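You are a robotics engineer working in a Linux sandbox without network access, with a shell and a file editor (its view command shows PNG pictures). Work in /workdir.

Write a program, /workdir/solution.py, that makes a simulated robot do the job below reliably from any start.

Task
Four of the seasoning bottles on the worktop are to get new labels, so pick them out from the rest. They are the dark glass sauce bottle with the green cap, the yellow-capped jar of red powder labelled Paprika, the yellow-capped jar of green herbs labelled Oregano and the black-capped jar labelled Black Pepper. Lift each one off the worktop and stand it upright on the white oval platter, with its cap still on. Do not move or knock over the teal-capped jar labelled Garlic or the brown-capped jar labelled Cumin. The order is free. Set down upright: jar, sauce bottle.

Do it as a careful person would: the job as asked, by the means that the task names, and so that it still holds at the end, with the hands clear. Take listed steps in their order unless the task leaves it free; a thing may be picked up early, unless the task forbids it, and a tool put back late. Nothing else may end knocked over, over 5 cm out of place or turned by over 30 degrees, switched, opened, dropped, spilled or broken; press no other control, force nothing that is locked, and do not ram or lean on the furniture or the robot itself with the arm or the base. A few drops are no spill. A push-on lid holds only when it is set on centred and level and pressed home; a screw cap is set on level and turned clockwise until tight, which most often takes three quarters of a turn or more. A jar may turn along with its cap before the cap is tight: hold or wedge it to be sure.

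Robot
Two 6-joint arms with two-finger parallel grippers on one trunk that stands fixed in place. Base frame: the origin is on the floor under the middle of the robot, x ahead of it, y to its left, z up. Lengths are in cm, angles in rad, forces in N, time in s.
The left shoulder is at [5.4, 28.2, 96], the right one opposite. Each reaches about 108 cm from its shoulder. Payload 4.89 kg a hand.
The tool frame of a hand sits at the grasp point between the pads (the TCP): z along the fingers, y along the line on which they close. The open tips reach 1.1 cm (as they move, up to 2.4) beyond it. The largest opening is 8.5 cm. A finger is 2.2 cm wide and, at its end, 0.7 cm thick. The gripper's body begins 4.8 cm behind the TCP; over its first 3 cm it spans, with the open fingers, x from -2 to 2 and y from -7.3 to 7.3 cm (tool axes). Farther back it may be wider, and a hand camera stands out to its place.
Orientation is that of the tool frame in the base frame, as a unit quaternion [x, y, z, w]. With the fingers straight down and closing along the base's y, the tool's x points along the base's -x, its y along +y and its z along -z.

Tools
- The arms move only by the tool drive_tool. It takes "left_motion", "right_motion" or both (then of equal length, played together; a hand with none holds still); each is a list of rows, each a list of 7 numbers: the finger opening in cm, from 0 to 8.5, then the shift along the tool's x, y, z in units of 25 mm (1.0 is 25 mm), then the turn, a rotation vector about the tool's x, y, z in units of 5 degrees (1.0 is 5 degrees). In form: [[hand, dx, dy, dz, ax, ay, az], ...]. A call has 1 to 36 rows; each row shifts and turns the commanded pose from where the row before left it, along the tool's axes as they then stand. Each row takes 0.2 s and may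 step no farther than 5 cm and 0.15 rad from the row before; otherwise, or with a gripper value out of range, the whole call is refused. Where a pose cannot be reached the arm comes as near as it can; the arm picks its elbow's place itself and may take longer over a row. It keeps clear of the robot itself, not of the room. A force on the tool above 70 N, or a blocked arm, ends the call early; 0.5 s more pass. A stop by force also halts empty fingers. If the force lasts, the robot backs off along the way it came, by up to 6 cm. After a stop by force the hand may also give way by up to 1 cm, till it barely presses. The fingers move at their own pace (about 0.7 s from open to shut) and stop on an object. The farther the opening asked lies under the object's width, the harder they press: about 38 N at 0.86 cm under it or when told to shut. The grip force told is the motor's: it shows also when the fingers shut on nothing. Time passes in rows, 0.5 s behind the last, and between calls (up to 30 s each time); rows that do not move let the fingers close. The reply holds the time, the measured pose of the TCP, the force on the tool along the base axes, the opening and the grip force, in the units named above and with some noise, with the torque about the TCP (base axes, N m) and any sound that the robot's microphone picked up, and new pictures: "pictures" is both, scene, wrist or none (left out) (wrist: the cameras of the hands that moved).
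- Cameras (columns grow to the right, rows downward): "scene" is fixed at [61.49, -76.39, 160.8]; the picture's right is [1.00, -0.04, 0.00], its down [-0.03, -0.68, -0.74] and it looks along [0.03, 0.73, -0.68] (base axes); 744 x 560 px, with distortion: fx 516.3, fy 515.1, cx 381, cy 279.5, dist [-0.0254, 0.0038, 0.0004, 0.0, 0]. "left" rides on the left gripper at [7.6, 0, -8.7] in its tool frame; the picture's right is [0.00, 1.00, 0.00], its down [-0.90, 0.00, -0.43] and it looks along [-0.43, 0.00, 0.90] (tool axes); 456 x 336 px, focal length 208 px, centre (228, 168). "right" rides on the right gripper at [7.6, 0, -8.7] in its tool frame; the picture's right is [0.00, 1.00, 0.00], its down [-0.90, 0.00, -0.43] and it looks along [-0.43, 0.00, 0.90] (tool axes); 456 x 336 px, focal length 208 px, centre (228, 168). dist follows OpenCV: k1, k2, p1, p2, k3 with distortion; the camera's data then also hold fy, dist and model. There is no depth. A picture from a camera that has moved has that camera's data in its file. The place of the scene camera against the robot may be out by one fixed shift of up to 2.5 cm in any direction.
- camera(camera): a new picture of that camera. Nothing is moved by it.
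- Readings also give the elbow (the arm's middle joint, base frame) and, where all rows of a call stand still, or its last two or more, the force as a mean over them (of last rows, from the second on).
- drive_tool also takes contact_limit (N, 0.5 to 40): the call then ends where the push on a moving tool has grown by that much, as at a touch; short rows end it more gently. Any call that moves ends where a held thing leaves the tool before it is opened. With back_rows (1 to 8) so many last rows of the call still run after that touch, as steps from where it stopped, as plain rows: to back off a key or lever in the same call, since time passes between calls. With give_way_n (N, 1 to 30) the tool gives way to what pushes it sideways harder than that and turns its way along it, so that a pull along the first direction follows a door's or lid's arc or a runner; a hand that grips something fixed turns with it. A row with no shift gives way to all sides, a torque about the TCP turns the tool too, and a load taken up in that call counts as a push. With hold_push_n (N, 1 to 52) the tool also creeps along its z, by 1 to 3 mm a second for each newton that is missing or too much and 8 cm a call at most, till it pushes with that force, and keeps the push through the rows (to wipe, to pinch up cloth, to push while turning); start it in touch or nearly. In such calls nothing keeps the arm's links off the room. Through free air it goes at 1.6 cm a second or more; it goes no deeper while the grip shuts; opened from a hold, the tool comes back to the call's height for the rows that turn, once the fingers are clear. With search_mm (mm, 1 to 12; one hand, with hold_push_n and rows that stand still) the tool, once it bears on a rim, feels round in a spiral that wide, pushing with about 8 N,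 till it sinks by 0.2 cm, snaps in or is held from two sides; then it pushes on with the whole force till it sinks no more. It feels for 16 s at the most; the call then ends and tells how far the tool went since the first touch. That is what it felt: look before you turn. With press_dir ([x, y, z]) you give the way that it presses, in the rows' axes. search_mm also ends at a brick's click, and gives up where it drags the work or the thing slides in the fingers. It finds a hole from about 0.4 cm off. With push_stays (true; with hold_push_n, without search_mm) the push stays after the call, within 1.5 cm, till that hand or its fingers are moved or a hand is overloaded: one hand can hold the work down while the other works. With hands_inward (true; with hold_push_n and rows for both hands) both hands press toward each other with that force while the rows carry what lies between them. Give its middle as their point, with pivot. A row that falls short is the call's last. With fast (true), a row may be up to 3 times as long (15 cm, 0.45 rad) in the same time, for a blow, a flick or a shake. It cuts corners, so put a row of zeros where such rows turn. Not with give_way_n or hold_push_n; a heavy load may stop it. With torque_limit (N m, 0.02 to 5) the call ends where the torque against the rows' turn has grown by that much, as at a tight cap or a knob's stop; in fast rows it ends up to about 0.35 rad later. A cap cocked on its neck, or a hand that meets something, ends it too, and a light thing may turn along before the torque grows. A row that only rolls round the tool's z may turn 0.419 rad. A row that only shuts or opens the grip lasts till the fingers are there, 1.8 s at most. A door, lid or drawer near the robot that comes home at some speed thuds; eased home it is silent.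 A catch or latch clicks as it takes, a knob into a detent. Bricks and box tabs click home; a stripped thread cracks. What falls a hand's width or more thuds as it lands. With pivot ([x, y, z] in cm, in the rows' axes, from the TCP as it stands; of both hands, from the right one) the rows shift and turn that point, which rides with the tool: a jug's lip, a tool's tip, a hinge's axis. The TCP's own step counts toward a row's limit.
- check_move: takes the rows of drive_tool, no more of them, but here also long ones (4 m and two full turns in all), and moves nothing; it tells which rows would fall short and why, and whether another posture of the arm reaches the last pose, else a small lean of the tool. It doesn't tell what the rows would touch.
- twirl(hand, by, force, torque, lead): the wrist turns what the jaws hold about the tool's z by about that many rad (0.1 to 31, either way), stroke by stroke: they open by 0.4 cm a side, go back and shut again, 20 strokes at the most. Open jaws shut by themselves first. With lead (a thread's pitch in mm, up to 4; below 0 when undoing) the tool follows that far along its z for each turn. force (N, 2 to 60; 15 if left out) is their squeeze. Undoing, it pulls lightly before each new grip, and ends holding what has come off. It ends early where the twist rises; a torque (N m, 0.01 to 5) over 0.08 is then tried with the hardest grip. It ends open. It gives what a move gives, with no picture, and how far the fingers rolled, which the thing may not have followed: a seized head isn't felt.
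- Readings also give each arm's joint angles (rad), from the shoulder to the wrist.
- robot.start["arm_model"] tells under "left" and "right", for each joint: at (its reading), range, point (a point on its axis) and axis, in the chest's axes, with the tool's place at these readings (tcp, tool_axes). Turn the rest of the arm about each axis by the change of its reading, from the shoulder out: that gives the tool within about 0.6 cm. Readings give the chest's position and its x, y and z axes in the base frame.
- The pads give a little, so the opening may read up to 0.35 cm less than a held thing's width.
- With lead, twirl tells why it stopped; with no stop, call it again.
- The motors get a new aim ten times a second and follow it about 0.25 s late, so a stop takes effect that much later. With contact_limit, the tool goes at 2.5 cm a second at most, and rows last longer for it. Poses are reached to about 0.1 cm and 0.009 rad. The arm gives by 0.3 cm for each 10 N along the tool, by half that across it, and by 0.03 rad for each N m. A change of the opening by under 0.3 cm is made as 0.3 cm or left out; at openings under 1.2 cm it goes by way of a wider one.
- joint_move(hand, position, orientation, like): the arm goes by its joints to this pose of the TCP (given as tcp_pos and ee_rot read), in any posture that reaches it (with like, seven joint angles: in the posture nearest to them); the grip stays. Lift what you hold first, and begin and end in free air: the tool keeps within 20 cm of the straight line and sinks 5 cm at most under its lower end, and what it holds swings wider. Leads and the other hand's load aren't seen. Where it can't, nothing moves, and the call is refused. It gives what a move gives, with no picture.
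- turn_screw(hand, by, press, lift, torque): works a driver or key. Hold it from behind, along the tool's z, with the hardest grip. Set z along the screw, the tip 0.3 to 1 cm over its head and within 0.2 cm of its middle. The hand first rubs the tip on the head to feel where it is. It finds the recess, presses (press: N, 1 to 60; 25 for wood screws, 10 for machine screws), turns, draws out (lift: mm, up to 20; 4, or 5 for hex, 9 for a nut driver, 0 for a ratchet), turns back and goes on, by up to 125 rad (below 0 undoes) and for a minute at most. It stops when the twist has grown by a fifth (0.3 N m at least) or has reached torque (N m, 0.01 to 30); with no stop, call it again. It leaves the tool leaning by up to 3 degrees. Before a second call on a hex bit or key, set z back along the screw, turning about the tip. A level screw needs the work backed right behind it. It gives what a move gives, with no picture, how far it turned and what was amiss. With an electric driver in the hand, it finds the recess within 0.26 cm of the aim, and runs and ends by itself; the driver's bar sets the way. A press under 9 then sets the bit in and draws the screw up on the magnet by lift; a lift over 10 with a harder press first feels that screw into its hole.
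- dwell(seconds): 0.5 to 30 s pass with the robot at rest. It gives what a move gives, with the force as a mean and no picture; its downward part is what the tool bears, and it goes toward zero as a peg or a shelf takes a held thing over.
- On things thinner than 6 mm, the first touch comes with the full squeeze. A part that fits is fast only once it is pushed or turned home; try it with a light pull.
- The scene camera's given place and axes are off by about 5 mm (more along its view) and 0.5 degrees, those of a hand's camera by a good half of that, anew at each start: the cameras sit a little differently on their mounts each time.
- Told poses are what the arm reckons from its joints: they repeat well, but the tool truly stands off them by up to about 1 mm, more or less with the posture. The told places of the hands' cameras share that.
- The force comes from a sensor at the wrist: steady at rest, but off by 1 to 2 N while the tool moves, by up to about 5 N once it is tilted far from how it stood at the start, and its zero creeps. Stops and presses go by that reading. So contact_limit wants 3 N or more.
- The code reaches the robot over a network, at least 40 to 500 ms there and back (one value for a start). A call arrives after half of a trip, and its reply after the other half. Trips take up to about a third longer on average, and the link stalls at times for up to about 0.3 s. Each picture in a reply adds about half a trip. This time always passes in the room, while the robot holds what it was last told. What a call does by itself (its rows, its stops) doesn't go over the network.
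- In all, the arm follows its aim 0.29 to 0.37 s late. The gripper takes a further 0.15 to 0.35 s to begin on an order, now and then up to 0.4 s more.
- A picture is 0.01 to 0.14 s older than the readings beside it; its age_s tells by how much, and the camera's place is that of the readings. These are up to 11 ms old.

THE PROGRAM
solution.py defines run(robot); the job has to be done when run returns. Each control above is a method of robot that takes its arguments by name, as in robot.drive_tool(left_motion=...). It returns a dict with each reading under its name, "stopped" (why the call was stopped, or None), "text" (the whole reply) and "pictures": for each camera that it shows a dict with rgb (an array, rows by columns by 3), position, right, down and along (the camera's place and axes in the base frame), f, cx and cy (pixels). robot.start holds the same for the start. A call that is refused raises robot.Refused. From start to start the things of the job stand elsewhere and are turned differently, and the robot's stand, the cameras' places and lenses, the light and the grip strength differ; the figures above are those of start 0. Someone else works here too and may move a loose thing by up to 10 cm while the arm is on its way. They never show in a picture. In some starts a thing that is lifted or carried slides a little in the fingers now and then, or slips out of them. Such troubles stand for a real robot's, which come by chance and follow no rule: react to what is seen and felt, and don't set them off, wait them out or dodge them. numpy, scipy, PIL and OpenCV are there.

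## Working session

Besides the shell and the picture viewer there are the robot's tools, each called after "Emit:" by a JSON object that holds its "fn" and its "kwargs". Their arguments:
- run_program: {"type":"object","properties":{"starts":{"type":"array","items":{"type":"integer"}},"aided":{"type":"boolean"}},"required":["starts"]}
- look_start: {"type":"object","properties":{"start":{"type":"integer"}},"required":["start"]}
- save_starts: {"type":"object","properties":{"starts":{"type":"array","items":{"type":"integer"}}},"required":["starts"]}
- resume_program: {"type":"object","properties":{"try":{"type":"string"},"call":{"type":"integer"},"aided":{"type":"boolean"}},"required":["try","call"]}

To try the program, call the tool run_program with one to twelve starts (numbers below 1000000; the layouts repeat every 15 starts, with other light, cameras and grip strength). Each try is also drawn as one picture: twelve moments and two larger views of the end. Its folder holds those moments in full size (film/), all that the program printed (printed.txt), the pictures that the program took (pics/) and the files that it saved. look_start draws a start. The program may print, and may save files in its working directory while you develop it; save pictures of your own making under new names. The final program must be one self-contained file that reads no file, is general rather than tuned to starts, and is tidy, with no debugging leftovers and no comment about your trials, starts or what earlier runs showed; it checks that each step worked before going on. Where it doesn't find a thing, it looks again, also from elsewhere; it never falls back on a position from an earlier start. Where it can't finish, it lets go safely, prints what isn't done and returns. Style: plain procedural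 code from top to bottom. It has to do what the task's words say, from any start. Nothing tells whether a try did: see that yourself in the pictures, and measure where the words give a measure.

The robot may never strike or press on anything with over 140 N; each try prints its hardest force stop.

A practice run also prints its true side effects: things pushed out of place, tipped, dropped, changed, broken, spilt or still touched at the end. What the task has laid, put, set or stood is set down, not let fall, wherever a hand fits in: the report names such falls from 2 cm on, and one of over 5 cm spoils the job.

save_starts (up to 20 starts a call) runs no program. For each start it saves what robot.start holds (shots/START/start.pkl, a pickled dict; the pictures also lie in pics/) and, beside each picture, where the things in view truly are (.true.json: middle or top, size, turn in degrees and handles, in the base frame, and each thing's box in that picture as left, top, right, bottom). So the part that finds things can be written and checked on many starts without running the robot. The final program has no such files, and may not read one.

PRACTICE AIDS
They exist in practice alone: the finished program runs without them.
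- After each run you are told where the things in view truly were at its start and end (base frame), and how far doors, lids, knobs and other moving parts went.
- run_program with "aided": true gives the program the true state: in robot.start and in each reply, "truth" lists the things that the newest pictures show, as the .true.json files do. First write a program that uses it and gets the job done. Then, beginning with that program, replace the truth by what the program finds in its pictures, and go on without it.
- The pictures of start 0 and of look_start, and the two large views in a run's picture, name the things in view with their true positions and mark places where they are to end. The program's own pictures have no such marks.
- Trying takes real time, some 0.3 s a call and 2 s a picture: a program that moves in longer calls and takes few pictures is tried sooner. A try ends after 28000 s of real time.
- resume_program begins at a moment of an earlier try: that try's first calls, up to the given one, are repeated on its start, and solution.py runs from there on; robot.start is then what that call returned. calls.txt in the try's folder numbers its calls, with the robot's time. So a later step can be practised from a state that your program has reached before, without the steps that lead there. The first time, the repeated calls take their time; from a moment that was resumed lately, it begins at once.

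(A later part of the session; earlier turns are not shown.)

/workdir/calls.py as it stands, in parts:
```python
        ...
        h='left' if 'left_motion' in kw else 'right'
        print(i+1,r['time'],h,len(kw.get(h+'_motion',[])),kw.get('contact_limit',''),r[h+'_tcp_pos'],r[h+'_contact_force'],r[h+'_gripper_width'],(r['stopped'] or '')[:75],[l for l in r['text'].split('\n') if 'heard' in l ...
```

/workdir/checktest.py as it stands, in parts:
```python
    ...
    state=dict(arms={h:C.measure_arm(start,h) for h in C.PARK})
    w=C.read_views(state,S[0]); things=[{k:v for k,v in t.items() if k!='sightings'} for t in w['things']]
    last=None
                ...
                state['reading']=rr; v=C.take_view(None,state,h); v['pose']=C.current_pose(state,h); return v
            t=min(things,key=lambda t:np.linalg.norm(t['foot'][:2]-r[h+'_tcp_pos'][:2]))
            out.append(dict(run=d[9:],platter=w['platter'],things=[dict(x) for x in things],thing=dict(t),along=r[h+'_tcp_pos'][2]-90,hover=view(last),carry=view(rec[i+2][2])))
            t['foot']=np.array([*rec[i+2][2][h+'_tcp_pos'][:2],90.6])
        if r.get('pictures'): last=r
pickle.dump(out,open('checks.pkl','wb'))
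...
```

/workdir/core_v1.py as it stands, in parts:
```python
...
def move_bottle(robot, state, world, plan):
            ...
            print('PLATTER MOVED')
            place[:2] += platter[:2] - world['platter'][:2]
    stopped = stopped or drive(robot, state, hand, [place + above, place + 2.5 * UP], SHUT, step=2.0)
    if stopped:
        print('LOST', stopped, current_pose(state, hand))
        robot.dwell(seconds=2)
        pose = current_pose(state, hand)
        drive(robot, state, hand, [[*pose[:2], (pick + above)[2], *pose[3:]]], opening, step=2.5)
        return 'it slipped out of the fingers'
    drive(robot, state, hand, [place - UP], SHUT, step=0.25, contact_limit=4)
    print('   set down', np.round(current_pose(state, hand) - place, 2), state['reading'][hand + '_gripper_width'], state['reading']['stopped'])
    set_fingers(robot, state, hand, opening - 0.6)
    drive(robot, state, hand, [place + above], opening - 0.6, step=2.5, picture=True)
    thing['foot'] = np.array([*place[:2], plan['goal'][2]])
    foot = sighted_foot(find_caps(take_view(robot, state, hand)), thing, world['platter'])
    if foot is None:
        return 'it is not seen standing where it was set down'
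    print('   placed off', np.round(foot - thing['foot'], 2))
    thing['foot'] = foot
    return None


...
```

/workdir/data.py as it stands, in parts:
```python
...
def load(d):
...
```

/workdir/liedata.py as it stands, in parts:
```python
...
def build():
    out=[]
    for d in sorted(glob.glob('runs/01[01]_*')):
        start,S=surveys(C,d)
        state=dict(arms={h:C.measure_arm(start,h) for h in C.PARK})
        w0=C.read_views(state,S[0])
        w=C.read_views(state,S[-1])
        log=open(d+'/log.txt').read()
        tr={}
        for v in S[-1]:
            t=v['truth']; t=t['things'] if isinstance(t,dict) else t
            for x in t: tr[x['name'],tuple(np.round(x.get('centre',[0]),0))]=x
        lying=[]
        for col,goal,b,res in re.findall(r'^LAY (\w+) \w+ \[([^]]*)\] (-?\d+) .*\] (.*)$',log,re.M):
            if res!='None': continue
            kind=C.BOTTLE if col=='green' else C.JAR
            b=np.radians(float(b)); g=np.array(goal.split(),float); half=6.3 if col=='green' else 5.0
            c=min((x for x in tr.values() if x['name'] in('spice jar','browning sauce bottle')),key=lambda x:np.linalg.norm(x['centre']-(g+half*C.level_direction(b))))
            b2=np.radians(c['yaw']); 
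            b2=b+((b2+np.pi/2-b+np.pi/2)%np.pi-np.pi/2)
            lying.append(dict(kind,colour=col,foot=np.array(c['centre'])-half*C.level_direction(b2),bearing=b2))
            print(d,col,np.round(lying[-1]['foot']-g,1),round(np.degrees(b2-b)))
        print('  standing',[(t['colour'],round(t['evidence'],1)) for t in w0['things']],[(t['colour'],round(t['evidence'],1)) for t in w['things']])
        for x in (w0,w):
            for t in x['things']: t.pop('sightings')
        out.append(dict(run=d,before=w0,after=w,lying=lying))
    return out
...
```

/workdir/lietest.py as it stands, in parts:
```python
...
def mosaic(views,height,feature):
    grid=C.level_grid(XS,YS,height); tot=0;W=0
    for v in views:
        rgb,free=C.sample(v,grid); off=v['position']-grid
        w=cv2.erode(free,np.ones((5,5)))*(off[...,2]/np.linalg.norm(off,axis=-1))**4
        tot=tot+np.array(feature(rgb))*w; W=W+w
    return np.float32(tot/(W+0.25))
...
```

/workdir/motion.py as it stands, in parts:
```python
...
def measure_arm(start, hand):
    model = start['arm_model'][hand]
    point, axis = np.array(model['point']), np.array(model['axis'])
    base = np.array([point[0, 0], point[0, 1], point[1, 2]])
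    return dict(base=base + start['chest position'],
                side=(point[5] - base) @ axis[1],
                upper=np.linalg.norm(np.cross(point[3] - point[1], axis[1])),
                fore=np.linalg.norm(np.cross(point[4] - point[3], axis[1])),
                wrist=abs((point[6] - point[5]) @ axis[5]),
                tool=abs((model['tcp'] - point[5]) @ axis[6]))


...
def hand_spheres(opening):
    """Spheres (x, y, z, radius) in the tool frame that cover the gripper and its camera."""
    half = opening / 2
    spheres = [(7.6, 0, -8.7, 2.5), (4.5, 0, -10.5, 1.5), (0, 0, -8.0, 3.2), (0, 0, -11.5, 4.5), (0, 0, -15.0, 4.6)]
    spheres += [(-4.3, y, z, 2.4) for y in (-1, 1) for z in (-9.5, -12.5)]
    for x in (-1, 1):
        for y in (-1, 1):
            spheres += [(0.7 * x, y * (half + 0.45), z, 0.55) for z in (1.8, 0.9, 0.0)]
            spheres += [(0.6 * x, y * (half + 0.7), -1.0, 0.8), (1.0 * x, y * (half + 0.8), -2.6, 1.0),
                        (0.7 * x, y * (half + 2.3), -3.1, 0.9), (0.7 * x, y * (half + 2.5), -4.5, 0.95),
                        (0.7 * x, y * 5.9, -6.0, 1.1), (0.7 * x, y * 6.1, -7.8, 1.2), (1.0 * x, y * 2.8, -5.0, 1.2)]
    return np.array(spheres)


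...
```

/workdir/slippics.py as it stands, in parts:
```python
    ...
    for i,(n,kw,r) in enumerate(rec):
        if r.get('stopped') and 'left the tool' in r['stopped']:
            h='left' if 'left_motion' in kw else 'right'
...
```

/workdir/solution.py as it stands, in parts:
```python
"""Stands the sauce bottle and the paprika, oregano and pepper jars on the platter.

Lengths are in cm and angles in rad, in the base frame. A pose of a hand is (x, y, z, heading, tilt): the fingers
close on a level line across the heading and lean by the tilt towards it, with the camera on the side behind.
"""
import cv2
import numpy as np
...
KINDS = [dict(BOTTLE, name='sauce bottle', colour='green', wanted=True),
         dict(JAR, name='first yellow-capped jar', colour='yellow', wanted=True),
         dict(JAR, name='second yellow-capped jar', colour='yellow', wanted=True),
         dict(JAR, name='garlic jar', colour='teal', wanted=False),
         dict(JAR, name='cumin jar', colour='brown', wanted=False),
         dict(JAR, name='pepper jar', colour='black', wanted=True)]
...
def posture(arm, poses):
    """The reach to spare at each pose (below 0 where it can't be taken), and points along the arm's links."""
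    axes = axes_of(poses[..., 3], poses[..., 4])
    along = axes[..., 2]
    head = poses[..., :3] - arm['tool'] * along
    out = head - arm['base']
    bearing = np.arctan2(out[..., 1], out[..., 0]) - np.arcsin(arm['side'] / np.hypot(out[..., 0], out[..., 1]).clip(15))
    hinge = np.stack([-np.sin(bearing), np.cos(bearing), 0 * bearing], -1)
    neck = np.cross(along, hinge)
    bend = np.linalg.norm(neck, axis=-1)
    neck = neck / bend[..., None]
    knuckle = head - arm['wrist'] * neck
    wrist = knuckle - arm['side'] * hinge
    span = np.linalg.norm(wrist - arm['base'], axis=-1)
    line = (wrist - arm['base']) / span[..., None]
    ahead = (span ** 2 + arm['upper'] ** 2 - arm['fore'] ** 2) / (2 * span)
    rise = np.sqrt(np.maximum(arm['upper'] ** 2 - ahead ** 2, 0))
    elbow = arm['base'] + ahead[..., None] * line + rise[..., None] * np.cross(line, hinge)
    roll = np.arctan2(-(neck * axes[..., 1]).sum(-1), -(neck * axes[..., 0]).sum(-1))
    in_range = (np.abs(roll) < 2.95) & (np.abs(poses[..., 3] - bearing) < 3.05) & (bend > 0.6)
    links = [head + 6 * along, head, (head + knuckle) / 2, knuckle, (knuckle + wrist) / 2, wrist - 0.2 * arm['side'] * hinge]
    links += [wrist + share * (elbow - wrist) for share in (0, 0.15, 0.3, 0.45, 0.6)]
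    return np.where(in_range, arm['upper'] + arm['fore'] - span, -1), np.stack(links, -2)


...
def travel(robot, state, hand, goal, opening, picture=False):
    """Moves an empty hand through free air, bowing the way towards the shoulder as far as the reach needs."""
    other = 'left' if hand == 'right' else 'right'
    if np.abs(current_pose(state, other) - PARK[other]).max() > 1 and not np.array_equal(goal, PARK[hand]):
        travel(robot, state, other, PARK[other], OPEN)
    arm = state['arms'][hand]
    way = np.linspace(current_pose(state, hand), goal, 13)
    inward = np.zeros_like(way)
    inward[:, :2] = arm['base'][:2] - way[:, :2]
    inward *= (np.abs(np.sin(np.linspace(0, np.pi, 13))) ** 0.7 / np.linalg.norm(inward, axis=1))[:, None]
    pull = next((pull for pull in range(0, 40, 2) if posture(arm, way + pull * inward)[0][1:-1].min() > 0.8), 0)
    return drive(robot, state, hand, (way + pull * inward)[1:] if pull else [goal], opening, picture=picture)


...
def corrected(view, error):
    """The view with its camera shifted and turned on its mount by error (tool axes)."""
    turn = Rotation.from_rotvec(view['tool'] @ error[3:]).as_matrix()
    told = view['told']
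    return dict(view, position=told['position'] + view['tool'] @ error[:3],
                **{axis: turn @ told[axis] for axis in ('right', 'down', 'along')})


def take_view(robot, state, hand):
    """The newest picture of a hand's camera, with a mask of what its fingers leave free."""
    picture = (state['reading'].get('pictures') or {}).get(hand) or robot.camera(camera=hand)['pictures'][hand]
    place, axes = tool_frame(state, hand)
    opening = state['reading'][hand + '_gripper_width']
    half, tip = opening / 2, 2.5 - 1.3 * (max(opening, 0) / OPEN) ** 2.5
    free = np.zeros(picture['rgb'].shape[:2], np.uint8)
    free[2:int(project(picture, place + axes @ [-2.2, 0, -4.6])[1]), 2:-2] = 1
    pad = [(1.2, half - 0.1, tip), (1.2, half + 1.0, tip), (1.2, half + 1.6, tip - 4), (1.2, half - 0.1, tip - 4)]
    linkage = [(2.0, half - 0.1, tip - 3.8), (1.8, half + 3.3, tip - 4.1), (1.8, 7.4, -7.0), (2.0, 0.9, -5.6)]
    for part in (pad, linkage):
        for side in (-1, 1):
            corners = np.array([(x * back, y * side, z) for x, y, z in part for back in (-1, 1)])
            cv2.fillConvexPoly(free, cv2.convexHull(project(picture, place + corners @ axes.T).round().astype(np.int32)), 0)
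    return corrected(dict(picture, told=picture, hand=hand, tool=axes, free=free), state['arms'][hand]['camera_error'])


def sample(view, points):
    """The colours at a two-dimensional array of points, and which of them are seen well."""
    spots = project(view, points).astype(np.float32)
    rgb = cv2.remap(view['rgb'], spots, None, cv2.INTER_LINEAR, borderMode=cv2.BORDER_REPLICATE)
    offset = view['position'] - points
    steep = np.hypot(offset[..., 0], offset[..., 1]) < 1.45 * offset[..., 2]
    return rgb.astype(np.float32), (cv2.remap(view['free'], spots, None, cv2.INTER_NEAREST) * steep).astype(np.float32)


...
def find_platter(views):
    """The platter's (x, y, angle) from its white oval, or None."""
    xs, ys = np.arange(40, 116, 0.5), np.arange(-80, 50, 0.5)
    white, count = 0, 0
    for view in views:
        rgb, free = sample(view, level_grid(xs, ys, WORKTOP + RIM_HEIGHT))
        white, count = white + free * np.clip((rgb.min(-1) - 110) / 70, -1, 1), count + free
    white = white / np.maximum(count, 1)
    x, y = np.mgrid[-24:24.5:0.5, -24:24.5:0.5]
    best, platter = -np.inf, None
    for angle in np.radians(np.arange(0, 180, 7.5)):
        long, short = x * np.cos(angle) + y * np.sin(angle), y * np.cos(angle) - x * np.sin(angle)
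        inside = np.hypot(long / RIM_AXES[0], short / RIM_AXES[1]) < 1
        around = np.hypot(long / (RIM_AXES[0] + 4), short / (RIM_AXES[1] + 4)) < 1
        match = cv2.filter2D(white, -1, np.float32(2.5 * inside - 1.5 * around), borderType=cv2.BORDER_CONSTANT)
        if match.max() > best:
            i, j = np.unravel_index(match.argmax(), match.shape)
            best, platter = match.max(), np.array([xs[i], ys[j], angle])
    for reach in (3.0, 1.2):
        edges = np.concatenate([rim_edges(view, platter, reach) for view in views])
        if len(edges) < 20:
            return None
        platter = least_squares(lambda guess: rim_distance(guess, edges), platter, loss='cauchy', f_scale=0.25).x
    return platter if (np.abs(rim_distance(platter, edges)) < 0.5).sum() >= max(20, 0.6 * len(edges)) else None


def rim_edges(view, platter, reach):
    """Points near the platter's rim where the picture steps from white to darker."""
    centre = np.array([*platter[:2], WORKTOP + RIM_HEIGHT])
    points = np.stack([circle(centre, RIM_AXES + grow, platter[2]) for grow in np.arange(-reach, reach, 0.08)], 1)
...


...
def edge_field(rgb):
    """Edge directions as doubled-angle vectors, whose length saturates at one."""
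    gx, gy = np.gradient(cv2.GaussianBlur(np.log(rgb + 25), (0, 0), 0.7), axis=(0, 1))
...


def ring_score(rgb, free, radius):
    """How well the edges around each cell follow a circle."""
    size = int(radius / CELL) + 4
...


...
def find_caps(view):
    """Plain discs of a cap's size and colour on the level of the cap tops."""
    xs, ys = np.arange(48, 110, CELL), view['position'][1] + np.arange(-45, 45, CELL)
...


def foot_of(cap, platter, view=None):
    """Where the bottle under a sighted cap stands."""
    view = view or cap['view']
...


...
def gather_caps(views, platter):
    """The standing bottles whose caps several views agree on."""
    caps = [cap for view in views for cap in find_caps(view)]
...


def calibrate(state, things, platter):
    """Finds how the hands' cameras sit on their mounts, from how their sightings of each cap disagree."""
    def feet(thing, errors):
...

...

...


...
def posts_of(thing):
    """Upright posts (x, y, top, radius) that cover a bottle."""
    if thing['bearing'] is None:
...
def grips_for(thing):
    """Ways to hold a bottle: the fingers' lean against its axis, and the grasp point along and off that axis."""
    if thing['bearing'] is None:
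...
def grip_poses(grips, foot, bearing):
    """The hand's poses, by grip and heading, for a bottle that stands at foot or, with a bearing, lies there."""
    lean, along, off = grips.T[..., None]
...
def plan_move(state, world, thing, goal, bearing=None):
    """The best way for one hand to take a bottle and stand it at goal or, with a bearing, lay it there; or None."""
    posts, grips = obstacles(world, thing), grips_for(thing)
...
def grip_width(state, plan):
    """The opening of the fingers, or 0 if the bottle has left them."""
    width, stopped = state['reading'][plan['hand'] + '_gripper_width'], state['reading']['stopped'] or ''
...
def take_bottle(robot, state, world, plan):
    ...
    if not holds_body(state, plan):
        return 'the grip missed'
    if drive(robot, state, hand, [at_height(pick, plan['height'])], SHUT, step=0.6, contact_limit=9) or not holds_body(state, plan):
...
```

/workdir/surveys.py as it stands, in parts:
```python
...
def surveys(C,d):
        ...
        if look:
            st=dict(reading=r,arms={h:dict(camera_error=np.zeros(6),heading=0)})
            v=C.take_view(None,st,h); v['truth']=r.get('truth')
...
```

```bash
cd /workdir && cp core.py core_v2.py && cat > core.py <<'E'
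"""Stands the sauce bottle and the paprika, oregano and pepper jars on the platter.

Lengths are in cm and angles in rad, in the base frame. A pose of a hand is (x, y, z, heading, tilt): the fingers
close on a level line across the heading and lean by the tilt towards it, with the camera on the side behind.
A bottle is given by the middle of its foot and, if it lies on its side, by the bearing from its foot to its cap.
"""
import cv2
import numpy as np
from scipy.ndimage import distance_transform_edt, median_filter
from scipy.optimize import least_squares
from scipy.spatial.transform import Rotation

WORKTOP = 90.0
RIM_AXES, WELL_AXES = np.array([18.0, 12.3]), np.array([9.55, 6.6])
RIM_HEIGHT, WELL_HEIGHT = 2.8, 0.6
SLOTS = [(-6.4, 0.0), (0.0, -3.6), (0.0, 3.6), (6.4, 0.0)]
SPARE_SLOTS = [(6.6 * np.cos(angle), 3.8 * np.sin(angle)) for angle in np.radians(np.arange(0, 360, 22.5))] + [(0, 0)]

JAR = dict(height=10.3, radius=2.15, cap=1.95, depth=2.9, deepest=3.9)
BOTTLE = dict(height=12.9, radius=2.35, cap=1.4, depth=4.3, deepest=4.3)
KINDS = [dict(JAR, name='first yellow-capped jar', colour='yellow', wanted=True),
         dict(JAR, name='second yellow-capped jar', colour='yellow', wanted=True),
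         dict(BOTTLE, name='sauce bottle', colour='green', wanted=True),
         dict(JAR, name='garlic jar', colour='teal', wanted=False),
         dict(JAR, name='cumin jar', colour='brown', wanted=False),
         dict(JAR, name='pepper jar', colour='black', wanted=True)]

PARK = dict(left=(38, 52, 122, 0, 0), right=(38, -52, 122, 0, 0))
LOOKOUTS = dict(left=[(64, 36, 124, 0, 0.1), (74, 36, 120, 1.1, 0.1), (76, 14, 119, -1.1, 0.15), (66, 8, 123, 0, 0.15)],
                right=[(67, -36, 124, 0, 0.1), (75, -28, 119, -1.1, 0.15), (74, -20, 120, 1.1, 0.1),
                       (76, -4, 118, 1.2, 0.2), (66, -10, 123, 0, 0.15)])
LOOKOUT_SHIFTS = [(0, 0, 0, 0, 0), (-2, 6, -3, 0.35, 0), (0, -6, -4, -0.35, 0)]
HEADINGS = np.radians(np.arange(-240, 241, 7.5))
STANDING_LEANS = np.radians([0, 10, 20, 30, -10, -20, -30, -37, -45])
LYING_LEANS = np.radians([45, 55, 65, 77, 90, 105, 120, 135])
UP = np.array([0, 0, 1.0, 0, 0])
OPEN, SHUT = 8.5, 0.0
HEADROOM = 3.6
CAP_CELL, BODY_CELL = 0.15, 0.2
ROUNDS = 12


# The arms and the room that they take up

def level_direction(bearing):
    return np.array([np.cos(bearing), np.sin(bearing), 0.0])


def axes_of(heading, tilt):
    ch, sh, ct, st = np.broadcast_arrays(np.cos(heading), np.sin(heading), np.cos(tilt), np.sin(tilt))
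    x = np.stack([-ch * ct, -sh * ct, -st], -1)
    y = np.stack([-sh, ch, 0 * ch], -1)
    return np.stack([x, y, np.cross(x, y)], -1)


def at_height(poses, height):
    raised = np.array(poses, float)
    raised[..., 2] = height
    return raised


def measure_arm(start, hand):
    model = start['arm_model'][hand]
    point, axis = np.array(model['point']), np.array(model['axis'])
    base = np.array([point[0, 0], point[0, 1], point[1, 2]])
    return dict(base=base + start['chest position'],
                side=(point[5] - base) @ axis[1],
                upper=np.linalg.norm(np.cross(point[3] - point[1], axis[1])),
                fore=np.linalg.norm(np.cross(point[4] - point[3], axis[1])),
                wrist=abs((point[6] - point[5]) @ axis[5]),
                tool=abs((model['tcp'] - point[5]) @ axis[6]),
                heading=0.0, camera_error=np.zeros(6), failed_poses=[])


def posture(arm, poses):
    """The reach to spare at each pose (below 0 where it can't be taken), and points along the arm's links."""
    axes = axes_of(poses[..., 3], poses[..., 4])
    along = axes[..., 2]
    head = poses[..., :3] - arm['tool'] * along
    out = head - arm['base']
    bearing = np.arctan2(out[..., 1], out[..., 0]) - np.arcsin(arm['side'] / np.hypot(out[..., 0], out[..., 1]).clip(15))
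    hinge = np.stack([-np.sin(bearing), np.cos(bearing), 0 * bearing], -1)
    neck = np.cross(along, hinge)
    bend = np.linalg.norm(neck, axis=-1)
    neck = neck / bend[..., None]
    knuckle = head - arm['wrist'] * neck
    wrist = knuckle - arm['side'] * hinge
    span = np.linalg.norm(wrist - arm['base'], axis=-1)
    line = (wrist - arm['base']) / span[..., None]
    ahead = (span ** 2 + arm['upper'] ** 2 - arm['fore'] ** 2) / (2 * span)
    rise = np.sqrt(np.maximum(arm['upper'] ** 2 - ahead ** 2, 0))
    elbow = arm['base'] + ahead[..., None] * line + rise[..., None] * np.cross(line, hinge)
    roll = np.arctan2(-(neck * axes[..., 1]).sum(-1), -(neck * axes[..., 0]).sum(-1))
    in_range = (np.abs(roll) < 2.95) & (np.abs(poses[..., 3] - bearing) < 3.05) & (bend > 0.6)
    links = [head + 6 * along, head, (head + knuckle) / 2, knuckle, (knuckle + wrist) / 2, wrist - 0.2 * arm['side'] * hinge]
    links += [wrist + share * (elbow - wrist) for share in (0, 0.15, 0.3, 0.45, 0.6)]
    return np.where(in_range, arm['upper'] + arm['fore'] - span, -1), np.stack(links, -2)


def hand_spheres(opening):
    """Spheres (x, y, z, radius) in the tool frame that cover the gripper and its camera."""
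    half = opening / 2
    spheres = [(7.6, 0, -8.7, 2.5), (4.5, 0, -10.5, 1.5), (0, 0, -8.0, 3.2), (0, 0, -11.5, 4.5), (0, 0, -15.0, 4.6)]
    spheres += [(-4.3, y, z, 2.4) for y in (-1, 1) for z in (-9.5, -12.5)]
    finger = [(0.7, half + 0.45, 1.8, 0.55), (0.7, half + 0.45, 0.9, 0.55), (0.7, half + 0.45, 0.0, 0.55),
              (0.6, half + 0.7, -1.0, 0.8), (1.0, half + 0.8, -2.6, 1.0), (0.7, half + 2.3, -3.1, 0.9),
              (0.7, half + 2.5, -4.5, 0.95), (0.7, 5.9, -6.0, 1.1), (0.7, 6.1, -7.8, 1.2), (1.0, 2.8, -5.0, 1.2)]
    spheres += [(i * x, j * y, z, radius) for x, y, z, radius in finger for i in (-1, 1) for j in (-1, 1)]
    return np.array(spheres)


def clearance(arm, poses, opening, posts):
    """The least gap, at each pose, between the arm and upright posts (x, y, top, radius) or the worktop.

    The fingertips count against the worktop only where they would touch it.
    """
    spheres = hand_spheres(opening)
    links = posture(arm, poses)[1]
    centres = poses[..., None, :3] + spheres[:, :3] @ np.swapaxes(axes_of(poses[..., 3], poses[..., 4]), -1, -2)
    centres = np.concatenate([centres, links], -2)
    radii = np.concatenate([spheres[:, 3], np.full(links.shape[-2], 6.5)])
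    above = centres[..., 2] - radii - WORKTOP
    gap = np.where((radii < 0.6) & (above > 0.3), np.inf, above).min(-1)
    for x, y, top, radius in posts:
        aside = np.maximum(np.hypot(centres[..., 0] - x, centres[..., 1] - y) - radius, 0)
        gap = np.minimum(gap, (np.hypot(aside, np.maximum(centres[..., 2] - top, 0)) - radii).min(-1))
    return gap


# Moving

def tool_frame(state, hand):
    reading = state['reading']
    return np.array(reading[hand + '_tcp_pos'], float), Rotation.from_quat(reading[hand + '_ee_rot']).as_matrix()


def current_pose(state, hand):
    place, axes = tool_frame(state, hand)
    heading = np.arctan2(-axes[0, 1], axes[1, 1])
    heading += 2 * np.pi * np.round((state['arms'][hand]['heading'] - heading) / (2 * np.pi))
    return np.array([*place, heading, np.arctan2(-axes[2, 0], -axes[2, 2])])


def send_rows(robot, state, hand, rows, picture=False, **options):
    """Plays rows on one hand; tells whether they ran to their end."""
    try:
        state['reading'] = robot.drive_tool(**{hand + '_motion': rows}, pictures='wrist' if picture else 'none', **options)
    except robot.Refused as reason:
        print(f'A move of the {hand} hand was refused: {reason}')
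        return False
    return not state['reading']['stopped']


def drive(robot, state, hand, goals, opening, step=4.0, picture=False, **options):
    """Moves a hand straight through the poses; tells whether it arrived."""
    path = [current_pose(state, hand)]
    for goal in np.array(goals, float):
        change = goal - path[-1]
        count = int(max(np.linalg.norm(change[:3]) / step, np.linalg.norm(change[3:]) / 0.135)) + 1
        path += list(np.linspace(path[-1], goal, count + 1)[1:])
    path = path[1:] + [path[-1]] * picture
    while path:
        stretch, path = np.array(path[:36]), path[36:]
        place, axes = tool_frame(state, hand)
        rows = []
        for pose in stretch:
            next_axes = axes_of(pose[3], pose[4])
            turn = Rotation.from_matrix(axes.T @ next_axes).as_rotvec(degrees=True)
            rows.append([float(v) for v in (opening, *(axes.T @ (pose[:3] - place) / 2.5), *(turn / 5))])
            place, axes = pose[:3], next_axes
        ran = send_rows(robot, state, hand, rows, picture and not path, **options)
        state['arms'][hand]['heading'] = (stretch[:, 3].min() + stretch[:, 3].max()) / 2
        miss = current_pose(state, hand) - stretch[-1]
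        if not ran or np.linalg.norm(miss[:3]) > 1.0 or np.linalg.norm(miss[3:]) > 0.06:
            return False
    return True


def set_fingers(robot, state, hand, opening):
    send_rows(robot, state, hand, [[opening, 0, 0, 0, 0, 0, 0]])


def park(robot, state, hand):
    if np.abs(current_pose(state, hand) - PARK[hand]).max() > 1:
        travel(robot, state, hand, PARK[hand], OPEN)


def travel(robot, state, hand, goal, opening, picture=False):
    """Moves an empty hand through free air, bowing the way towards the shoulder as far as the reach needs."""
    arm = state['arms'][hand]
    way = np.linspace(current_pose(state, hand), goal, 13)
    inward = np.zeros_like(way)
    inward[:, :2] = arm['base'][:2] - way[:, :2]
    inward *= (np.abs(np.sin(np.linspace(0, np.pi, 13))) ** 0.7 / np.linalg.norm(inward, axis=1))[:, None]
    pull = next((pull for pull in range(0, 40, 2) if posture(arm, way + pull * inward)[0][1:-1].min() > 0.8), 0)
    return drive(robot, state, hand, (way + pull * inward)[1:] if pull else [goal], opening, picture=picture)


def reach_out(robot, state, hand, goal, opening):
    """Parks the other hand, then brings this one to a pose in free air and takes a picture there."""
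    park(robot, state, 'left' if hand == 'right' else 'right')
    return travel(robot, state, hand, goal, opening, picture=True)


# Pictures

def project(view, points):
    offset = np.asarray(points, float) - view['position']
    depth = np.maximum(offset @ view['along'], 0.5)
    return np.stack([view['cx'] - 0.5 + view['f'] * (offset @ view['right']) / depth,
                     view['cy'] - 0.5 + view['f'] * (offset @ view['down']) / depth], -1)


def blank_out(free, view, corners):
    cv2.fillConvexPoly(free, cv2.convexHull(project(view, corners).round().astype(np.int32)), 0)


def corrected(view, error):
    """The view with its camera shifted and turned on its mount by error (tool axes)."""
    turn = Rotation.from_rotvec(view['tool'] @ error[3:]).as_matrix()
    told = view['told']
    return dict(view, position=told['position'] + view['tool'] @ error[:3],
                **{axis: turn @ told[axis] for axis in ('right', 'down', 'along')})


def take_view(robot, state, hand):
    """The newest picture of a hand's camera, with a mask of what its fingers leave free."""
    picture = (state['reading'].get('pictures') or {}).get(hand) or robot.camera(camera=hand)['pictures'][hand]
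    place, axes = tool_frame(state, hand)
    opening = state['reading'][hand + '_gripper_width']
    half, tip = opening / 2, 2.5 - 1.3 * (max(opening, 0) / OPEN) ** 2.5
    free = np.zeros(picture['rgb'].shape[:2], np.uint8)
    free[2:int(project(picture, place + axes @ [-2.2, 0, -4.6])[1]), 2:-2] = 1
    pad = [(1.2, half - 0.1, tip), (1.2, half + 1.0, tip), (1.2, half + 1.6, tip - 4), (1.2, half - 0.1, tip - 4)]
    linkage = [(2.0, half - 0.1, tip - 3.8), (1.8, half + 3.3, tip - 4.1), (1.8, 7.4, -7.0), (2.0, 0.9, -5.6)]
    for part in (pad, linkage):
        for side in (-1, 1):
            corners = np.array([(x * back, y * side, z) for x, y, z in part for back in (-1, 1)])
            blank_out(free, picture, place + corners @ axes.T)
    return corrected(dict(picture, told=picture, hand=hand, tool=axes, free=free), state['arms'][hand]['camera_error'])


def without(view, things):
    """The view with these bottles masked out."""
    free = view['free'].copy()
    for thing in things:
        axis = UP[:3] if thing['bearing'] is None else level_direction(thing['bearing'])
        rim = circle(np.zeros(3), thing['radius'] + 0.3, count=12)
        rim = rim if thing['bearing'] is None else rim[:, :2] @ [np.cross(axis, UP[:3]), UP[:3]]
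        blank_out(free, view, thing['foot'] + np.concatenate([rim, rim + thing['height'] * axis]))
    return dict(view, free=free)


def sample(view, points):
    """The colours at a two-dimensional array of points, and which of them are seen well."""
    spots = project(view, points).astype(np.float32)
    rgb = cv2.remap(view['rgb'], spots, None, cv2.INTER_LINEAR, borderMode=cv2.BORDER_REPLICATE)
    offset = view['position'] - points
    steep = np.hypot(offset[..., 0], offset[..., 1]) < 1.45 * offset[..., 2]
    return rgb.astype(np.float32), (cv2.remap(view['free'], spots, None, cv2.INTER_NEAREST) * steep).astype(np.float32)


def level_grid(xs, ys, height):
    return np.stack(np.broadcast_arrays(xs[:, None], ys[None, :], height), -1)


def circle(centre, semi_axes, angle=0.0, count=72):
    around = np.linspace(0, 2 * np.pi, count, endpoint=False)
    flat = np.stack([np.cos(around), np.sin(around)], -1) * semi_axes
    return centre + Rotation.from_euler('z', angle).apply(np.c_[flat, np.zeros(count)])


def edge_field(rgb):
    """Edge directions as doubled-angle vectors, whose length saturates at one."""
    gx, gy = np.gradient(cv2.GaussianBlur(np.log(rgb + 25), (0, 0), 0.7), axis=(0, 1))
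    xx, yy, xy = [cv2.GaussianBlur(part.mean(-1), (0, 0), 0.9) for part in (gx * gx, gy * gy, gx * gy)]
    total = xx + yy + 0.012 ** 2
    return (xx - yy) / total, 2 * xy / total


# Finding the platter

def rim_points(platter, grow, count=72):
    return circle(np.array([*platter[:2], WORKTOP + RIM_HEIGHT]), RIM_AXES + grow, platter[2], count)


def platter_coordinates(platter, points):
    cos, sin = np.cos(platter[2]), np.sin(platter[2])
    return (np.asarray(points)[..., :2] - platter[:2]) @ np.array([[cos, -sin], [sin, cos]])


def rim_distance(platter, points):
    local = platter_coordinates(platter, points)
    size = np.linalg.norm(local / RIM_AXES, axis=-1)
    return (size - 1) * size / np.linalg.norm(local / RIM_AXES ** 2, axis=-1).clip(1e-9)


def floor_height(platter, point):
    return WORKTOP + WELL_HEIGHT * (np.linalg.norm(platter_coordinates(platter, point) / RIM_AXES) < 1)


def rim_edges(view, platter, reach):
    """Points near the platter's rim where the picture steps from white to darker."""
    points = np.stack([rim_points(platter, grow) for grow in np.arange(-reach, reach, 0.08)], 1)
    rgb, free = sample(view, points)
    level = rgb.min(-1)
    drop = np.where(level[:, :-6] > 130, level[:, :-6] - level[:, 6:], 0)
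    sure = (free.min(1) > 0) & (drop.max(1) > 35)
    return points[np.arange(len(points)), drop.argmax(1) + 3][sure]


def find_platter(views):
    """The platter's (x, y, angle) from its white oval, or None."""
    xs, ys = np.arange(40, 116, 0.5), np.arange(-80, 50, 0.5)
    white, count = 0, 0
    for view in views:
        rgb, free = sample(view, level_grid(xs, ys, WORKTOP + RIM_HEIGHT))
        white, count = white + free * np.clip((rgb.min(-1) - 110) / 70, -1, 1), count + free
    white = white / np.maximum(count, 1)
    x, y = np.mgrid[-24:24.5:0.5, -24:24.5:0.5]
    best, platter = -np.inf, None
    for angle in np.radians(np.arange(0, 180, 7.5)):
        long, short = x * np.cos(angle) + y * np.sin(angle), y * np.cos(angle) - x * np.sin(angle)
        inside = np.hypot(long / RIM_AXES[0], short / RIM_AXES[1]) < 1
        around = np.hypot(long / (RIM_AXES[0] + 4), short / (RIM_AXES[1] + 4)) < 1
        match = cv2.filter2D(white, -1, np.float32(2.5 * inside - 1.5 * around), borderType=cv2.BORDER_CONSTANT)
        if match.max() > best:
            i, j = np.unravel_index(match.argmax(), match.shape)
            best, platter = match.max(), np.array([xs[i], ys[j], angle])
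    for reach in (3.0, 1.2):
        edges = np.concatenate([rim_edges(view, platter, reach) for view in views])
        if len(edges) < 20:
            return None
        platter = least_squares(rim_distance, platter, loss='cauchy', f_scale=0.25, args=(edges,)).x
    return platter if (np.abs(rim_distance(platter, edges)) < 0.5).sum() >= max(20, 0.6 * len(edges)) else None


def platter_stays(view, platter):
    """Whether the part of the rim that is in sight still runs where it did."""
    rgb, free = sample(view, np.stack([rim_points(platter, -1.2), rim_points(platter, 1.2)]))
    inside, outside = rgb.min(-1)[:, free.min(0) > 0]
    return ((inside > outside + 25) & (inside > 110)).sum() >= 0.72 * len(inside)


# Finding the standing bottles by their caps

def ring_score(rgb, free, radius):
    """How well the edges around each cell follow a circle."""
    size = int(radius / CAP_CELL) + 4
    x, y = np.mgrid[-size:size + 1, -size:size + 1] * CAP_CELL
    ring = np.exp(-0.5 * ((np.hypot(x, y) - radius) / 0.1) ** 2)
    ring /= ring.sum()
    waves = np.cos(2 * np.arctan2(y, x)), np.sin(2 * np.arctan2(y, x))
    score = sum(cv2.filter2D(part * free, -1, ring * wave) for part, wave in zip(edge_field(rgb), waves))
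    return score * (cv2.filter2D(free, -1, ring, borderType=cv2.BORDER_CONSTANT) > 0.9)


def cap_colour(rgb):
    hue, saturation, value = cv2.cvtColor(np.float32([[rgb]]) / 255, cv2.COLOR_RGB2HSV)[0, 0]
    if 100 < hue < 170 and saturation > 0.12:
        return 'green'
    if saturation < 0.17 or (200 < hue < 250 and saturation < 0.35):
        return 'black' if value < 0.8 else None
    if 38 < hue < 64 and saturation > 0.4:
        return 'yellow'
    if 12 < hue < 36 and saturation < 0.62:
        return 'brown'
    if 172 < hue < 200 and saturation > 0.28:
        return 'teal'
    return None


def find_caps(view):
    """Plain discs of a cap's size and colour on the level of the cap tops."""
    xs, ys = np.arange(48, 110, CAP_CELL), view['position'][1] + np.arange(-45, 45, CAP_CELL)
    caps = []
    for shape in (JAR, BOTTLE):
        grid = level_grid(xs, ys, WORKTOP + shape['height'])
        rgb, free = sample(view, grid)
        score = ring_score(rgb, free, shape['cap'] - 0.1)
        for i, j in np.argwhere((score > 0.45) & (score == cv2.dilate(score, np.ones((11, 11))))):
            near = np.s_[max(i - 12, 0):i + 13, max(j - 12, 0):j + 13]
            distance = np.linalg.norm(grid[near] - grid[i, j], axis=-1)
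            inside = rgb[near][distance < shape['cap'] - 0.45]
            colour = cap_colour(np.median(inside, axis=0))
            quality = score[i, j] - (1.5 if colour in ('black', 'brown') else 0.5) * np.log(inside + 25).std(0).max()
            if colour and (colour == 'green') == (shape is BOTTLE) and quality > 0.38:
                weight = np.maximum(score[near] - score[i, j] + 0.1, 0) * (distance < 0.7)
                ray = np.average(grid[near].reshape(-1, 3), 0, weight.ravel()) - view['position']
                ray = np.array([ray @ view[axis] for axis in ('right', 'down', 'along')])
                caps.append(dict(colour=colour, height=shape['height'], quality=quality, ray=ray, view=view))
    return caps


def foot_of(cap, platter, view=None):
    """Where the bottle under a sighted cap stands."""
    view = view or cap['view']
    ray = cap['ray'] @ np.array([view['right'], view['down'], view['along']])
    floor = WORKTOP
    for _ in range(2):
        foot = view['position'] + ray * (floor + cap['height'] - view['position'][2]) / ray[2]
        floor = floor_height(platter, foot)
    return np.array([*foot[:2], floor])


def cap_in_sight(view, foot, kind):
    return sample(view, circle(foot + [0, 0, kind['height']], kind['cap'] + 0.7)[None])[1].min() > 0


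def find_standing(views, platter):
    """The standing bottles whose caps several views agree on."""
    caps = [dict(cap, foot=foot_of(cap, platter)) for view in views for cap in find_caps(view)]
    things = []
    for kind in KINDS:
        alike = [cap for cap in caps if cap['colour'] == kind['colour']]
        best = None
        for seed in alike:
            sightings, evidence = [], 0
            for view in views:
                near = [cap for cap in alike if cap['view'] is view and np.linalg.norm(cap['foot'] - seed['foot']) < 1.7]
                if near:
                    sightings.append(max(near, key=lambda cap: cap['quality']))
                    evidence += sightings[-1]['quality'] - 0.35
                elif cap_in_sight(view, seed['foot'], kind):
                    evidence -= 0.25
            foot = np.mean([cap['foot'] for cap in sightings], 0)
            apart = all(np.linalg.norm(foot - thing['foot']) > 3.7 for thing in things)
            if apart and len(sightings) > 1 and evidence > (best['evidence'] if best else 0.4):
                best = dict(kind, foot=foot, bearing=None, sightings=sightings, evidence=evidence)
        things += [best] if best else []
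    return things


def calibrate(state, things, platter):
    """Finds how the hands' cameras sit on their mounts, from how their sightings of each cap disagree."""
    def feet(thing, errors):
        return np.array([foot_of(cap, platter, corrected(cap['view'], errors[cap['view']['hand']]))
                         for cap in thing['sightings']])

    def misfit(values):
        errors = dict(zip(PARK, values.reshape(2, 6)))
        spread = [(found - found.mean(0))[:, :2].ravel() / 0.12 for found in (feet(thing, errors) for thing in things)]
        return np.concatenate(spread + [values / np.tile([0.3, 0.3, 0.35, 0.006, 0.006, 0.006], 2)])

    errors = dict(zip(PARK, least_squares(misfit, np.zeros(12), loss='soft_l1').x.reshape(2, 6)))
    for hand in PARK:
        state['arms'][hand]['camera_error'] = errors[hand]
    for thing in things:
        thing['foot'] = np.median(feet(thing, errors), 0)


def sighted_foot(caps, thing, platter):
    """Where a bottle is seen to stand, close to where it is thought to; or None."""
    feet = [foot_of(cap, platter) for cap in caps if cap['colour'] == thing['colour']]
    return min((foot for foot in feet if np.linalg.norm(foot - thing['foot']) < 1.2),
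               key=lambda foot: np.linalg.norm(foot - thing['foot']), default=None)


def has_moved(view, caps, thing, world):
    """Whether a standing bottle is missing from its place, or a cap like its own has turned up nearby."""
    if thing['bearing'] is not None or sighted_foot(caps, thing, world['platter']) is not None:
        return False
    feet = [foot_of(cap, world['platter']) for cap in caps if cap['colour'] == thing['colour'] and cap['quality'] > 0.55]
    strays = [foot for foot in feet if all(np.linalg.norm(foot - other['foot']) > 1.5 for other in world['things'])]
    return cap_in_sight(view, thing['foot'], thing) or any(np.linalg.norm(foot - thing['foot']) < 12 for foot in strays)


# Finding a bottle that has fallen over

def cap_like(rgb, colour):
    """Which pixels could belong to the side of a cap of this colour."""
    hue, saturation, value = cv2.split(cv2.cvtColor(rgb / 255, cv2.COLOR_RGB2HSV))
    if colour == 'green':
        return (100 < hue) & (hue < 170) & (saturation > 0.25)
    if colour == 'yellow':
        return (38 < hue) & (hue < 64) & (saturation > 0.5)
    return (value < 0.3) & (saturation < 0.4)


def mosaic(views, grid, colour):
    """Edge directions, likeness to a cap's colour and brightness on a level grid, mostly from the steepest views."""
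    total, weights = 0, 0.25
    for view in views:
        rgb, free = sample(view, grid)
        offset = view['position'] - grid
        weight = cv2.erode(free, np.ones((5, 5))) * (offset[..., 2] / np.linalg.norm(offset, axis=-1)) ** 4
        total = total + weight * np.array([*edge_field(rgb), cap_like(rgb, colour), np.log((rgb.max(-1) + 25) / 67)])
        weights = weights + weight
    return np.float32(total / weights)


def patch_sum(image, bearing, *patches):
    """Around each cell, the weighted sum of the image's means over patches (along, across, weight) turned to a bearing."""
    kernel, bins = 0, (np.arange(82) - 40.5) * BODY_CELL
    for along, across, weight in patches:
        spots = (np.add.outer(along, 1j * np.asarray(across)) * np.exp(1j * bearing)).ravel()
        kernel = kernel + weight / spots.size * np.histogram2d(spots.real, spots.imag, [bins, bins])[0]
    return cv2.filter2D(image, -1, kernel, borderType=cv2.BORDER_CONSTANT)


def find_lying(views, platter, kind):
    """A bottle of this kind that lies on its side, by its outline, its cap and the paler body behind a black cap."""
    xs, ys = np.arange(52, 104, BODY_CELL), np.arange(-56, 62, BODY_CELL)
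    radius, half = kind['radius'], kind['height'] / 2
    middle = mosaic(views, level_grid(xs, ys, WORKTOP + radius), kind['colour'])
    top = mosaic(views, level_grid(xs, ys, WORKTOP + radius + kind['cap'] - 0.2), kind['colour'])
    body, label, cap = np.arange(0.8, 7.3, 0.1) - half, np.arange(1, 5.4, 0.1) - half, half - np.arange(0.2, 1.6, 0.1)
    flanks, ridge = np.outer([-1, 1], [-0.1, 0.1, 0.3]), np.arange(-0.9, 0.95, 0.1)
    sides = np.array([[-1], [1]])
    best = None
    for bearing in np.radians(np.arange(0, 360, 5)):
        cos, sin = np.cos(2 * bearing), np.sin(2 * bearing)
        outline = patch_sum(-cos * middle[0] - sin * middle[1], bearing,
                            (body, flanks + sides * radius, 2), (cap, flanks + sides * kind['cap'], 0.5))
        outline += patch_sum(cos * top[0] + sin * top[1], bearing,
                             (0.2 - half, ridge, 1), (half - 1.8, ridge, 0.4), (half - 0.05, ridge, 0.8))
        tone = patch_sum(top[2], bearing, (cap, ridge, 2), (body, ridge, -0.5))
        if kind['colour'] == 'black':
            tone += patch_sum(top[3], bearing, (label, 2.2 * ridge, 1), (cap, ridge, -1)).clip(-1, 0.4)
        score = (outline + tone) * (outline > 1.9) * (tone > 0.6)
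        if score.max() > (best['evidence'] if best else 0):
            i, j = np.unravel_index(score.argmax(), score.shape)
            centre = np.array([xs[i], ys[j], floor_height(platter, (xs[i], ys[j])) + radius])
            best = dict(kind, foot=centre - half * level_direction(bearing), bearing=bearing, evidence=score.max())
    return best


# Looking over the worktop

def missing_kinds(things):
    return [kind for kind in KINDS if all(thing['name'] != kind['name'] for thing in things)]


def read_views(state, views):
    """The platter and the bottles that these views show, or None without the platter."""
    platter = find_platter(views)
    if platter is None:
        return None
    things = find_standing(views, platter)
    calibrate(state, things, platter)
    views = [corrected(view, state['arms'][view['hand']]['camera_error']) for view in views]
    platter = find_platter(views)
    if platter is None:
        return None
    for kind in missing_kinds(things):
        lying = kind['wanted'] and find_lying([without(view, things) for view in views], platter, kind)
        things += [lying] if lying else []
    return dict(platter=platter, things=things, views=views)


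def survey(robot, state):
    """Looks over the worktop with both hands' cameras, and again from elsewhere while not every bottle is seen standing."""
    world, earlier = None, []
    for shift in LOOKOUT_SHIFTS:
        views = []
        for hand, lookouts in LOOKOUTS.items():
            for lookout in lookouts:
                reach_out(robot, state, hand, np.add(lookout, shift), OPEN)
                views.append(take_view(robot, state, hand))
        world = read_views(state, earlier + views) or world
        if world and not missing_kinds(world['things']) and (earlier or all(t['bearing'] is None for t in world['things'])):
            break
        earlier = views
    return world


# Planning

def posts_of(thing):
    """Upright posts (x, y, top, radius) that cover a bottle."""
    if thing['bearing'] is None:
        return [(*thing['foot'][:2], thing['foot'][2] + thing['height'], thing['radius'])]
    spine = thing['foot'] + np.outer(np.linspace(1, thing['height'] - 1, 6), level_direction(thing['bearing']))
    return [(x, y, z + thing['radius'], thing['radius']) for x, y, z in spine]


def others(world, thing):
    return [other for other in world['things'] if other['name'] != thing['name']]


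def obstacles(world, thing):
    rim = [(*spot, 1.3) for spot in rim_points(world['platter'], -1.0, 40)]
    return rim + [post for other in others(world, thing) for post in posts_of(other)]


def grips_for(thing):
    """Ways to hold a bottle: the fingers' lean against its axis, and the grasp point along and off that axis."""
    if thing['bearing'] is None:
        return np.array([(lean, thing['height'] - min(thing['depth'] / np.cos(lean), thing['deepest']), 0)
                         for lean in STANDING_LEANS])
    return np.array([(side * lean, along, 2.9 - thing['radius'])
                     for side in (-1, 1) for lean in LYING_LEANS for along in (1.8, 3.2, 4.6, 6.2)])


def grip_poses(grips, foot, bearing):
    """The hand's poses, by grip and heading, for a bottle that stands at foot or, with a bearing, lies there."""
    lean, along, off = grips.T[..., None]
    side = np.where(lean < 0, -1, 1)
    if bearing is None:
        heading, tilt, ahead, up = HEADINGS, lean, -side * off, along
    else:
        heading = (bearing + np.pi * (side < 0)) % (2 * np.pi) - [0, 2 * np.pi]
        tilt, ahead, up = lean - side * np.pi / 2, side * along, off
    place = foot[0] + ahead * np.cos(heading), foot[1] + ahead * np.sin(heading), foot[2] + up
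    return np.stack(np.broadcast_arrays(*place, heading, tilt), -1)


def rate_poses(arm, poses, heights, opening, posts):
    """The worth of each pose by room, reach to spare, tilt and earlier failures; -inf where it won't do."""
    spare = np.minimum(posture(arm, poses)[0], posture(arm, at_height(poses, heights))[0])
    gap = clearance(arm, poses, opening, posts)
    worth = 2 * np.minimum(gap, 1.2) + np.minimum(gap, 2.5) + 0.3 * np.minimum(spare, 4)
    worth -= np.abs(poses[..., 4]) / 2 + np.maximum(poses[..., 4] - 0.2, 0)
    for failed in arm['failed_poses']:
        worth -= np.all(np.abs(poses - failed) < [2, 2, 2, 0.5, 0.4], axis=-1)
    return np.where((spare > 1.0) & (gap > 0.25), worth, -np.inf)


def plan_move(state, world, thing, goal, bearing=None, slack=2.2):
    """The best way for one hand to take a bottle and stand it at goal or, with a bearing, lay it there; or None."""
    posts, grips = obstacles(world, thing), grips_for(thing)
    heights = max(post[2] for post in posts) + HEADROOM + np.maximum(grips[:, 1:2], 6)
    opening = 2 * thing['radius'] + slack
    picks, places = grip_poses(grips, thing['foot'], thing['bearing']), grip_poses(grips, goal, bearing)
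    off_balance = 0.3 * np.abs(grips[:, 1:2] - 4.6) * (thing['bearing'] is not None)
    best = None
    for hand, arm in state['arms'].items():
        worth = (rate_poses(arm, picks, heights, opening, posts) - 0.1 * np.abs(picks[..., 3]) - off_balance)[:, :, None]
        worth = worth + rate_poses(arm, places, heights, opening - 0.6, posts)[:, None, :]
        worth -= 0.2 * np.abs(picks[:, :, None, 3] - places[:, None, :, 3])
        for index in np.argsort(-worth, axis=None)[:60]:
            g, i, j = np.unravel_index(index, worth.shape)
            if worth[g, i, j] <= (best['worth'] if best else -np.inf):
                break
            if posture(arm, at_height(np.linspace(picks[g, i], places[g, j], 20), heights[g]))[0].min() > 0.8:
                best = dict(hand=hand, thing=thing, goal=goal, pick=picks[g, i], place=places[g, j], final=False,
                            height=heights[g, 0], opening=opening, worth=worth[g, i, j])
    return best


def free_spots(world, thing, room):
    """Places on the bare, dark worktop beside the platter with that much room all round, the handiest first."""
    platter = world['platter']
    grid = level_grid(np.arange(50.0, 100), np.arange(-50.0, 60), WORKTOP)
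    seen = [sample(view, grid) for view in world['views']]
    shade = np.min([np.where(free > 0, rgb.max(-1), 255) for rgb, free in seen], 0)
    bare = median_filter(shade, 3) < 2 * np.percentile(shade, 25)
    gap = distance_transform_edt(np.pad(bare, 1))[1:-1, 1:-1] - 0.5
    for x, y, _, radius in obstacles(world, thing):
        gap = np.minimum(gap, np.hypot(grid[..., 0] - x, grid[..., 1] - y) - radius)
    usable = (gap > room) & (grid[..., 0] < platter[0] + 10) & (grid[..., 1] > platter[1])
    worth = np.minimum(gap, 10) - 0.2 * np.hypot(grid[..., 0] - 66, 0.5 * grid[..., 1])
    spots = []
    for spot in grid[usable][np.argsort(-worth[usable])]:
        if all(np.linalg.norm(spot - other) > 4 for other in spots):
            spots.append(spot)
    return spots[:8]


def is_placed(world, thing):
    inside = np.linalg.norm(platter_coordinates(world['platter'], thing['foot']) / (WELL_AXES - 1.0)) < 1
    return inside and thing['bearing'] is None


def plan_placing(state, world, things, slots, slack):
    """A move of one of these standing bottles to the first slot on the platter that one of them can be brought to."""
    platter = world['platter']
    long = level_direction(platter[2] % np.pi)
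    for along, across in slots:
        goal = [*platter[:2], WORKTOP + WELL_HEIGHT] + along * long + across * np.cross(UP[:3], long)
        plans = [plan_move(state, world, thing, goal, slack=slack) for thing in things
                 if all(np.hypot(x - goal[0], y - goal[1]) > radius + 3.2 for x, y, _, radius in obstacles(world, thing))]
        if any(plans):
            return dict(max(filter(None, plans), key=lambda plan: plan['worth'] - 0.15 * plan['pick'][1]), final=True)
    return None


def plan_standing(state, world, thing, slack):
    """A move that stands a bottle on a free spot from which it can be brought to the platter, or None."""
    for spot in free_spots(world, thing, 5.0):
        plan = plan_move(state, world, thing, spot, slack=slack)
        if plan and plan_placing(state, world, [dict(thing, foot=spot, bearing=None)], SLOTS + SPARE_SLOTS, slack):
            return plan
    return None


def plan_turning(state, world, thing, slack):
    """A move that lays a fallen bottle on a free spot in a way that lets it be stood up, or None."""
    for spot in free_spots(world, thing, thing['height'] / 2 + 1):
        for bearing in np.radians([180, 135, 225, 90, 270]):
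            foot = spot + thing['radius'] * UP[:3] - thing['height'] / 2 * level_direction(bearing)
            plan = plan_move(state, world, thing, foot, bearing, slack)
            if plan and plan_move(state, world, dict(thing, foot=foot, bearing=bearing), spot):
                return plan
    return None


def choose_plan(state, world):
    """The next move: straight onto the platter if that can be done, else one that prepares for it; or None."""
    pending = [thing for thing in world['things'] if thing['wanted'] and not is_placed(world, thing)]
    standing = [thing for thing in pending if thing['bearing'] is None]
    for slack in (2.2, 1.4):
        plan = plan_placing(state, world, standing, SLOTS + SPARE_SLOTS, slack)
        for thing in pending:
            plan = plan or plan_standing(state, world, thing, slack)
            if thing['bearing'] is not None:
                plan = plan or plan_turning(state, world, thing, slack)
        if plan:
            return plan
    return None


# Handling a bottle

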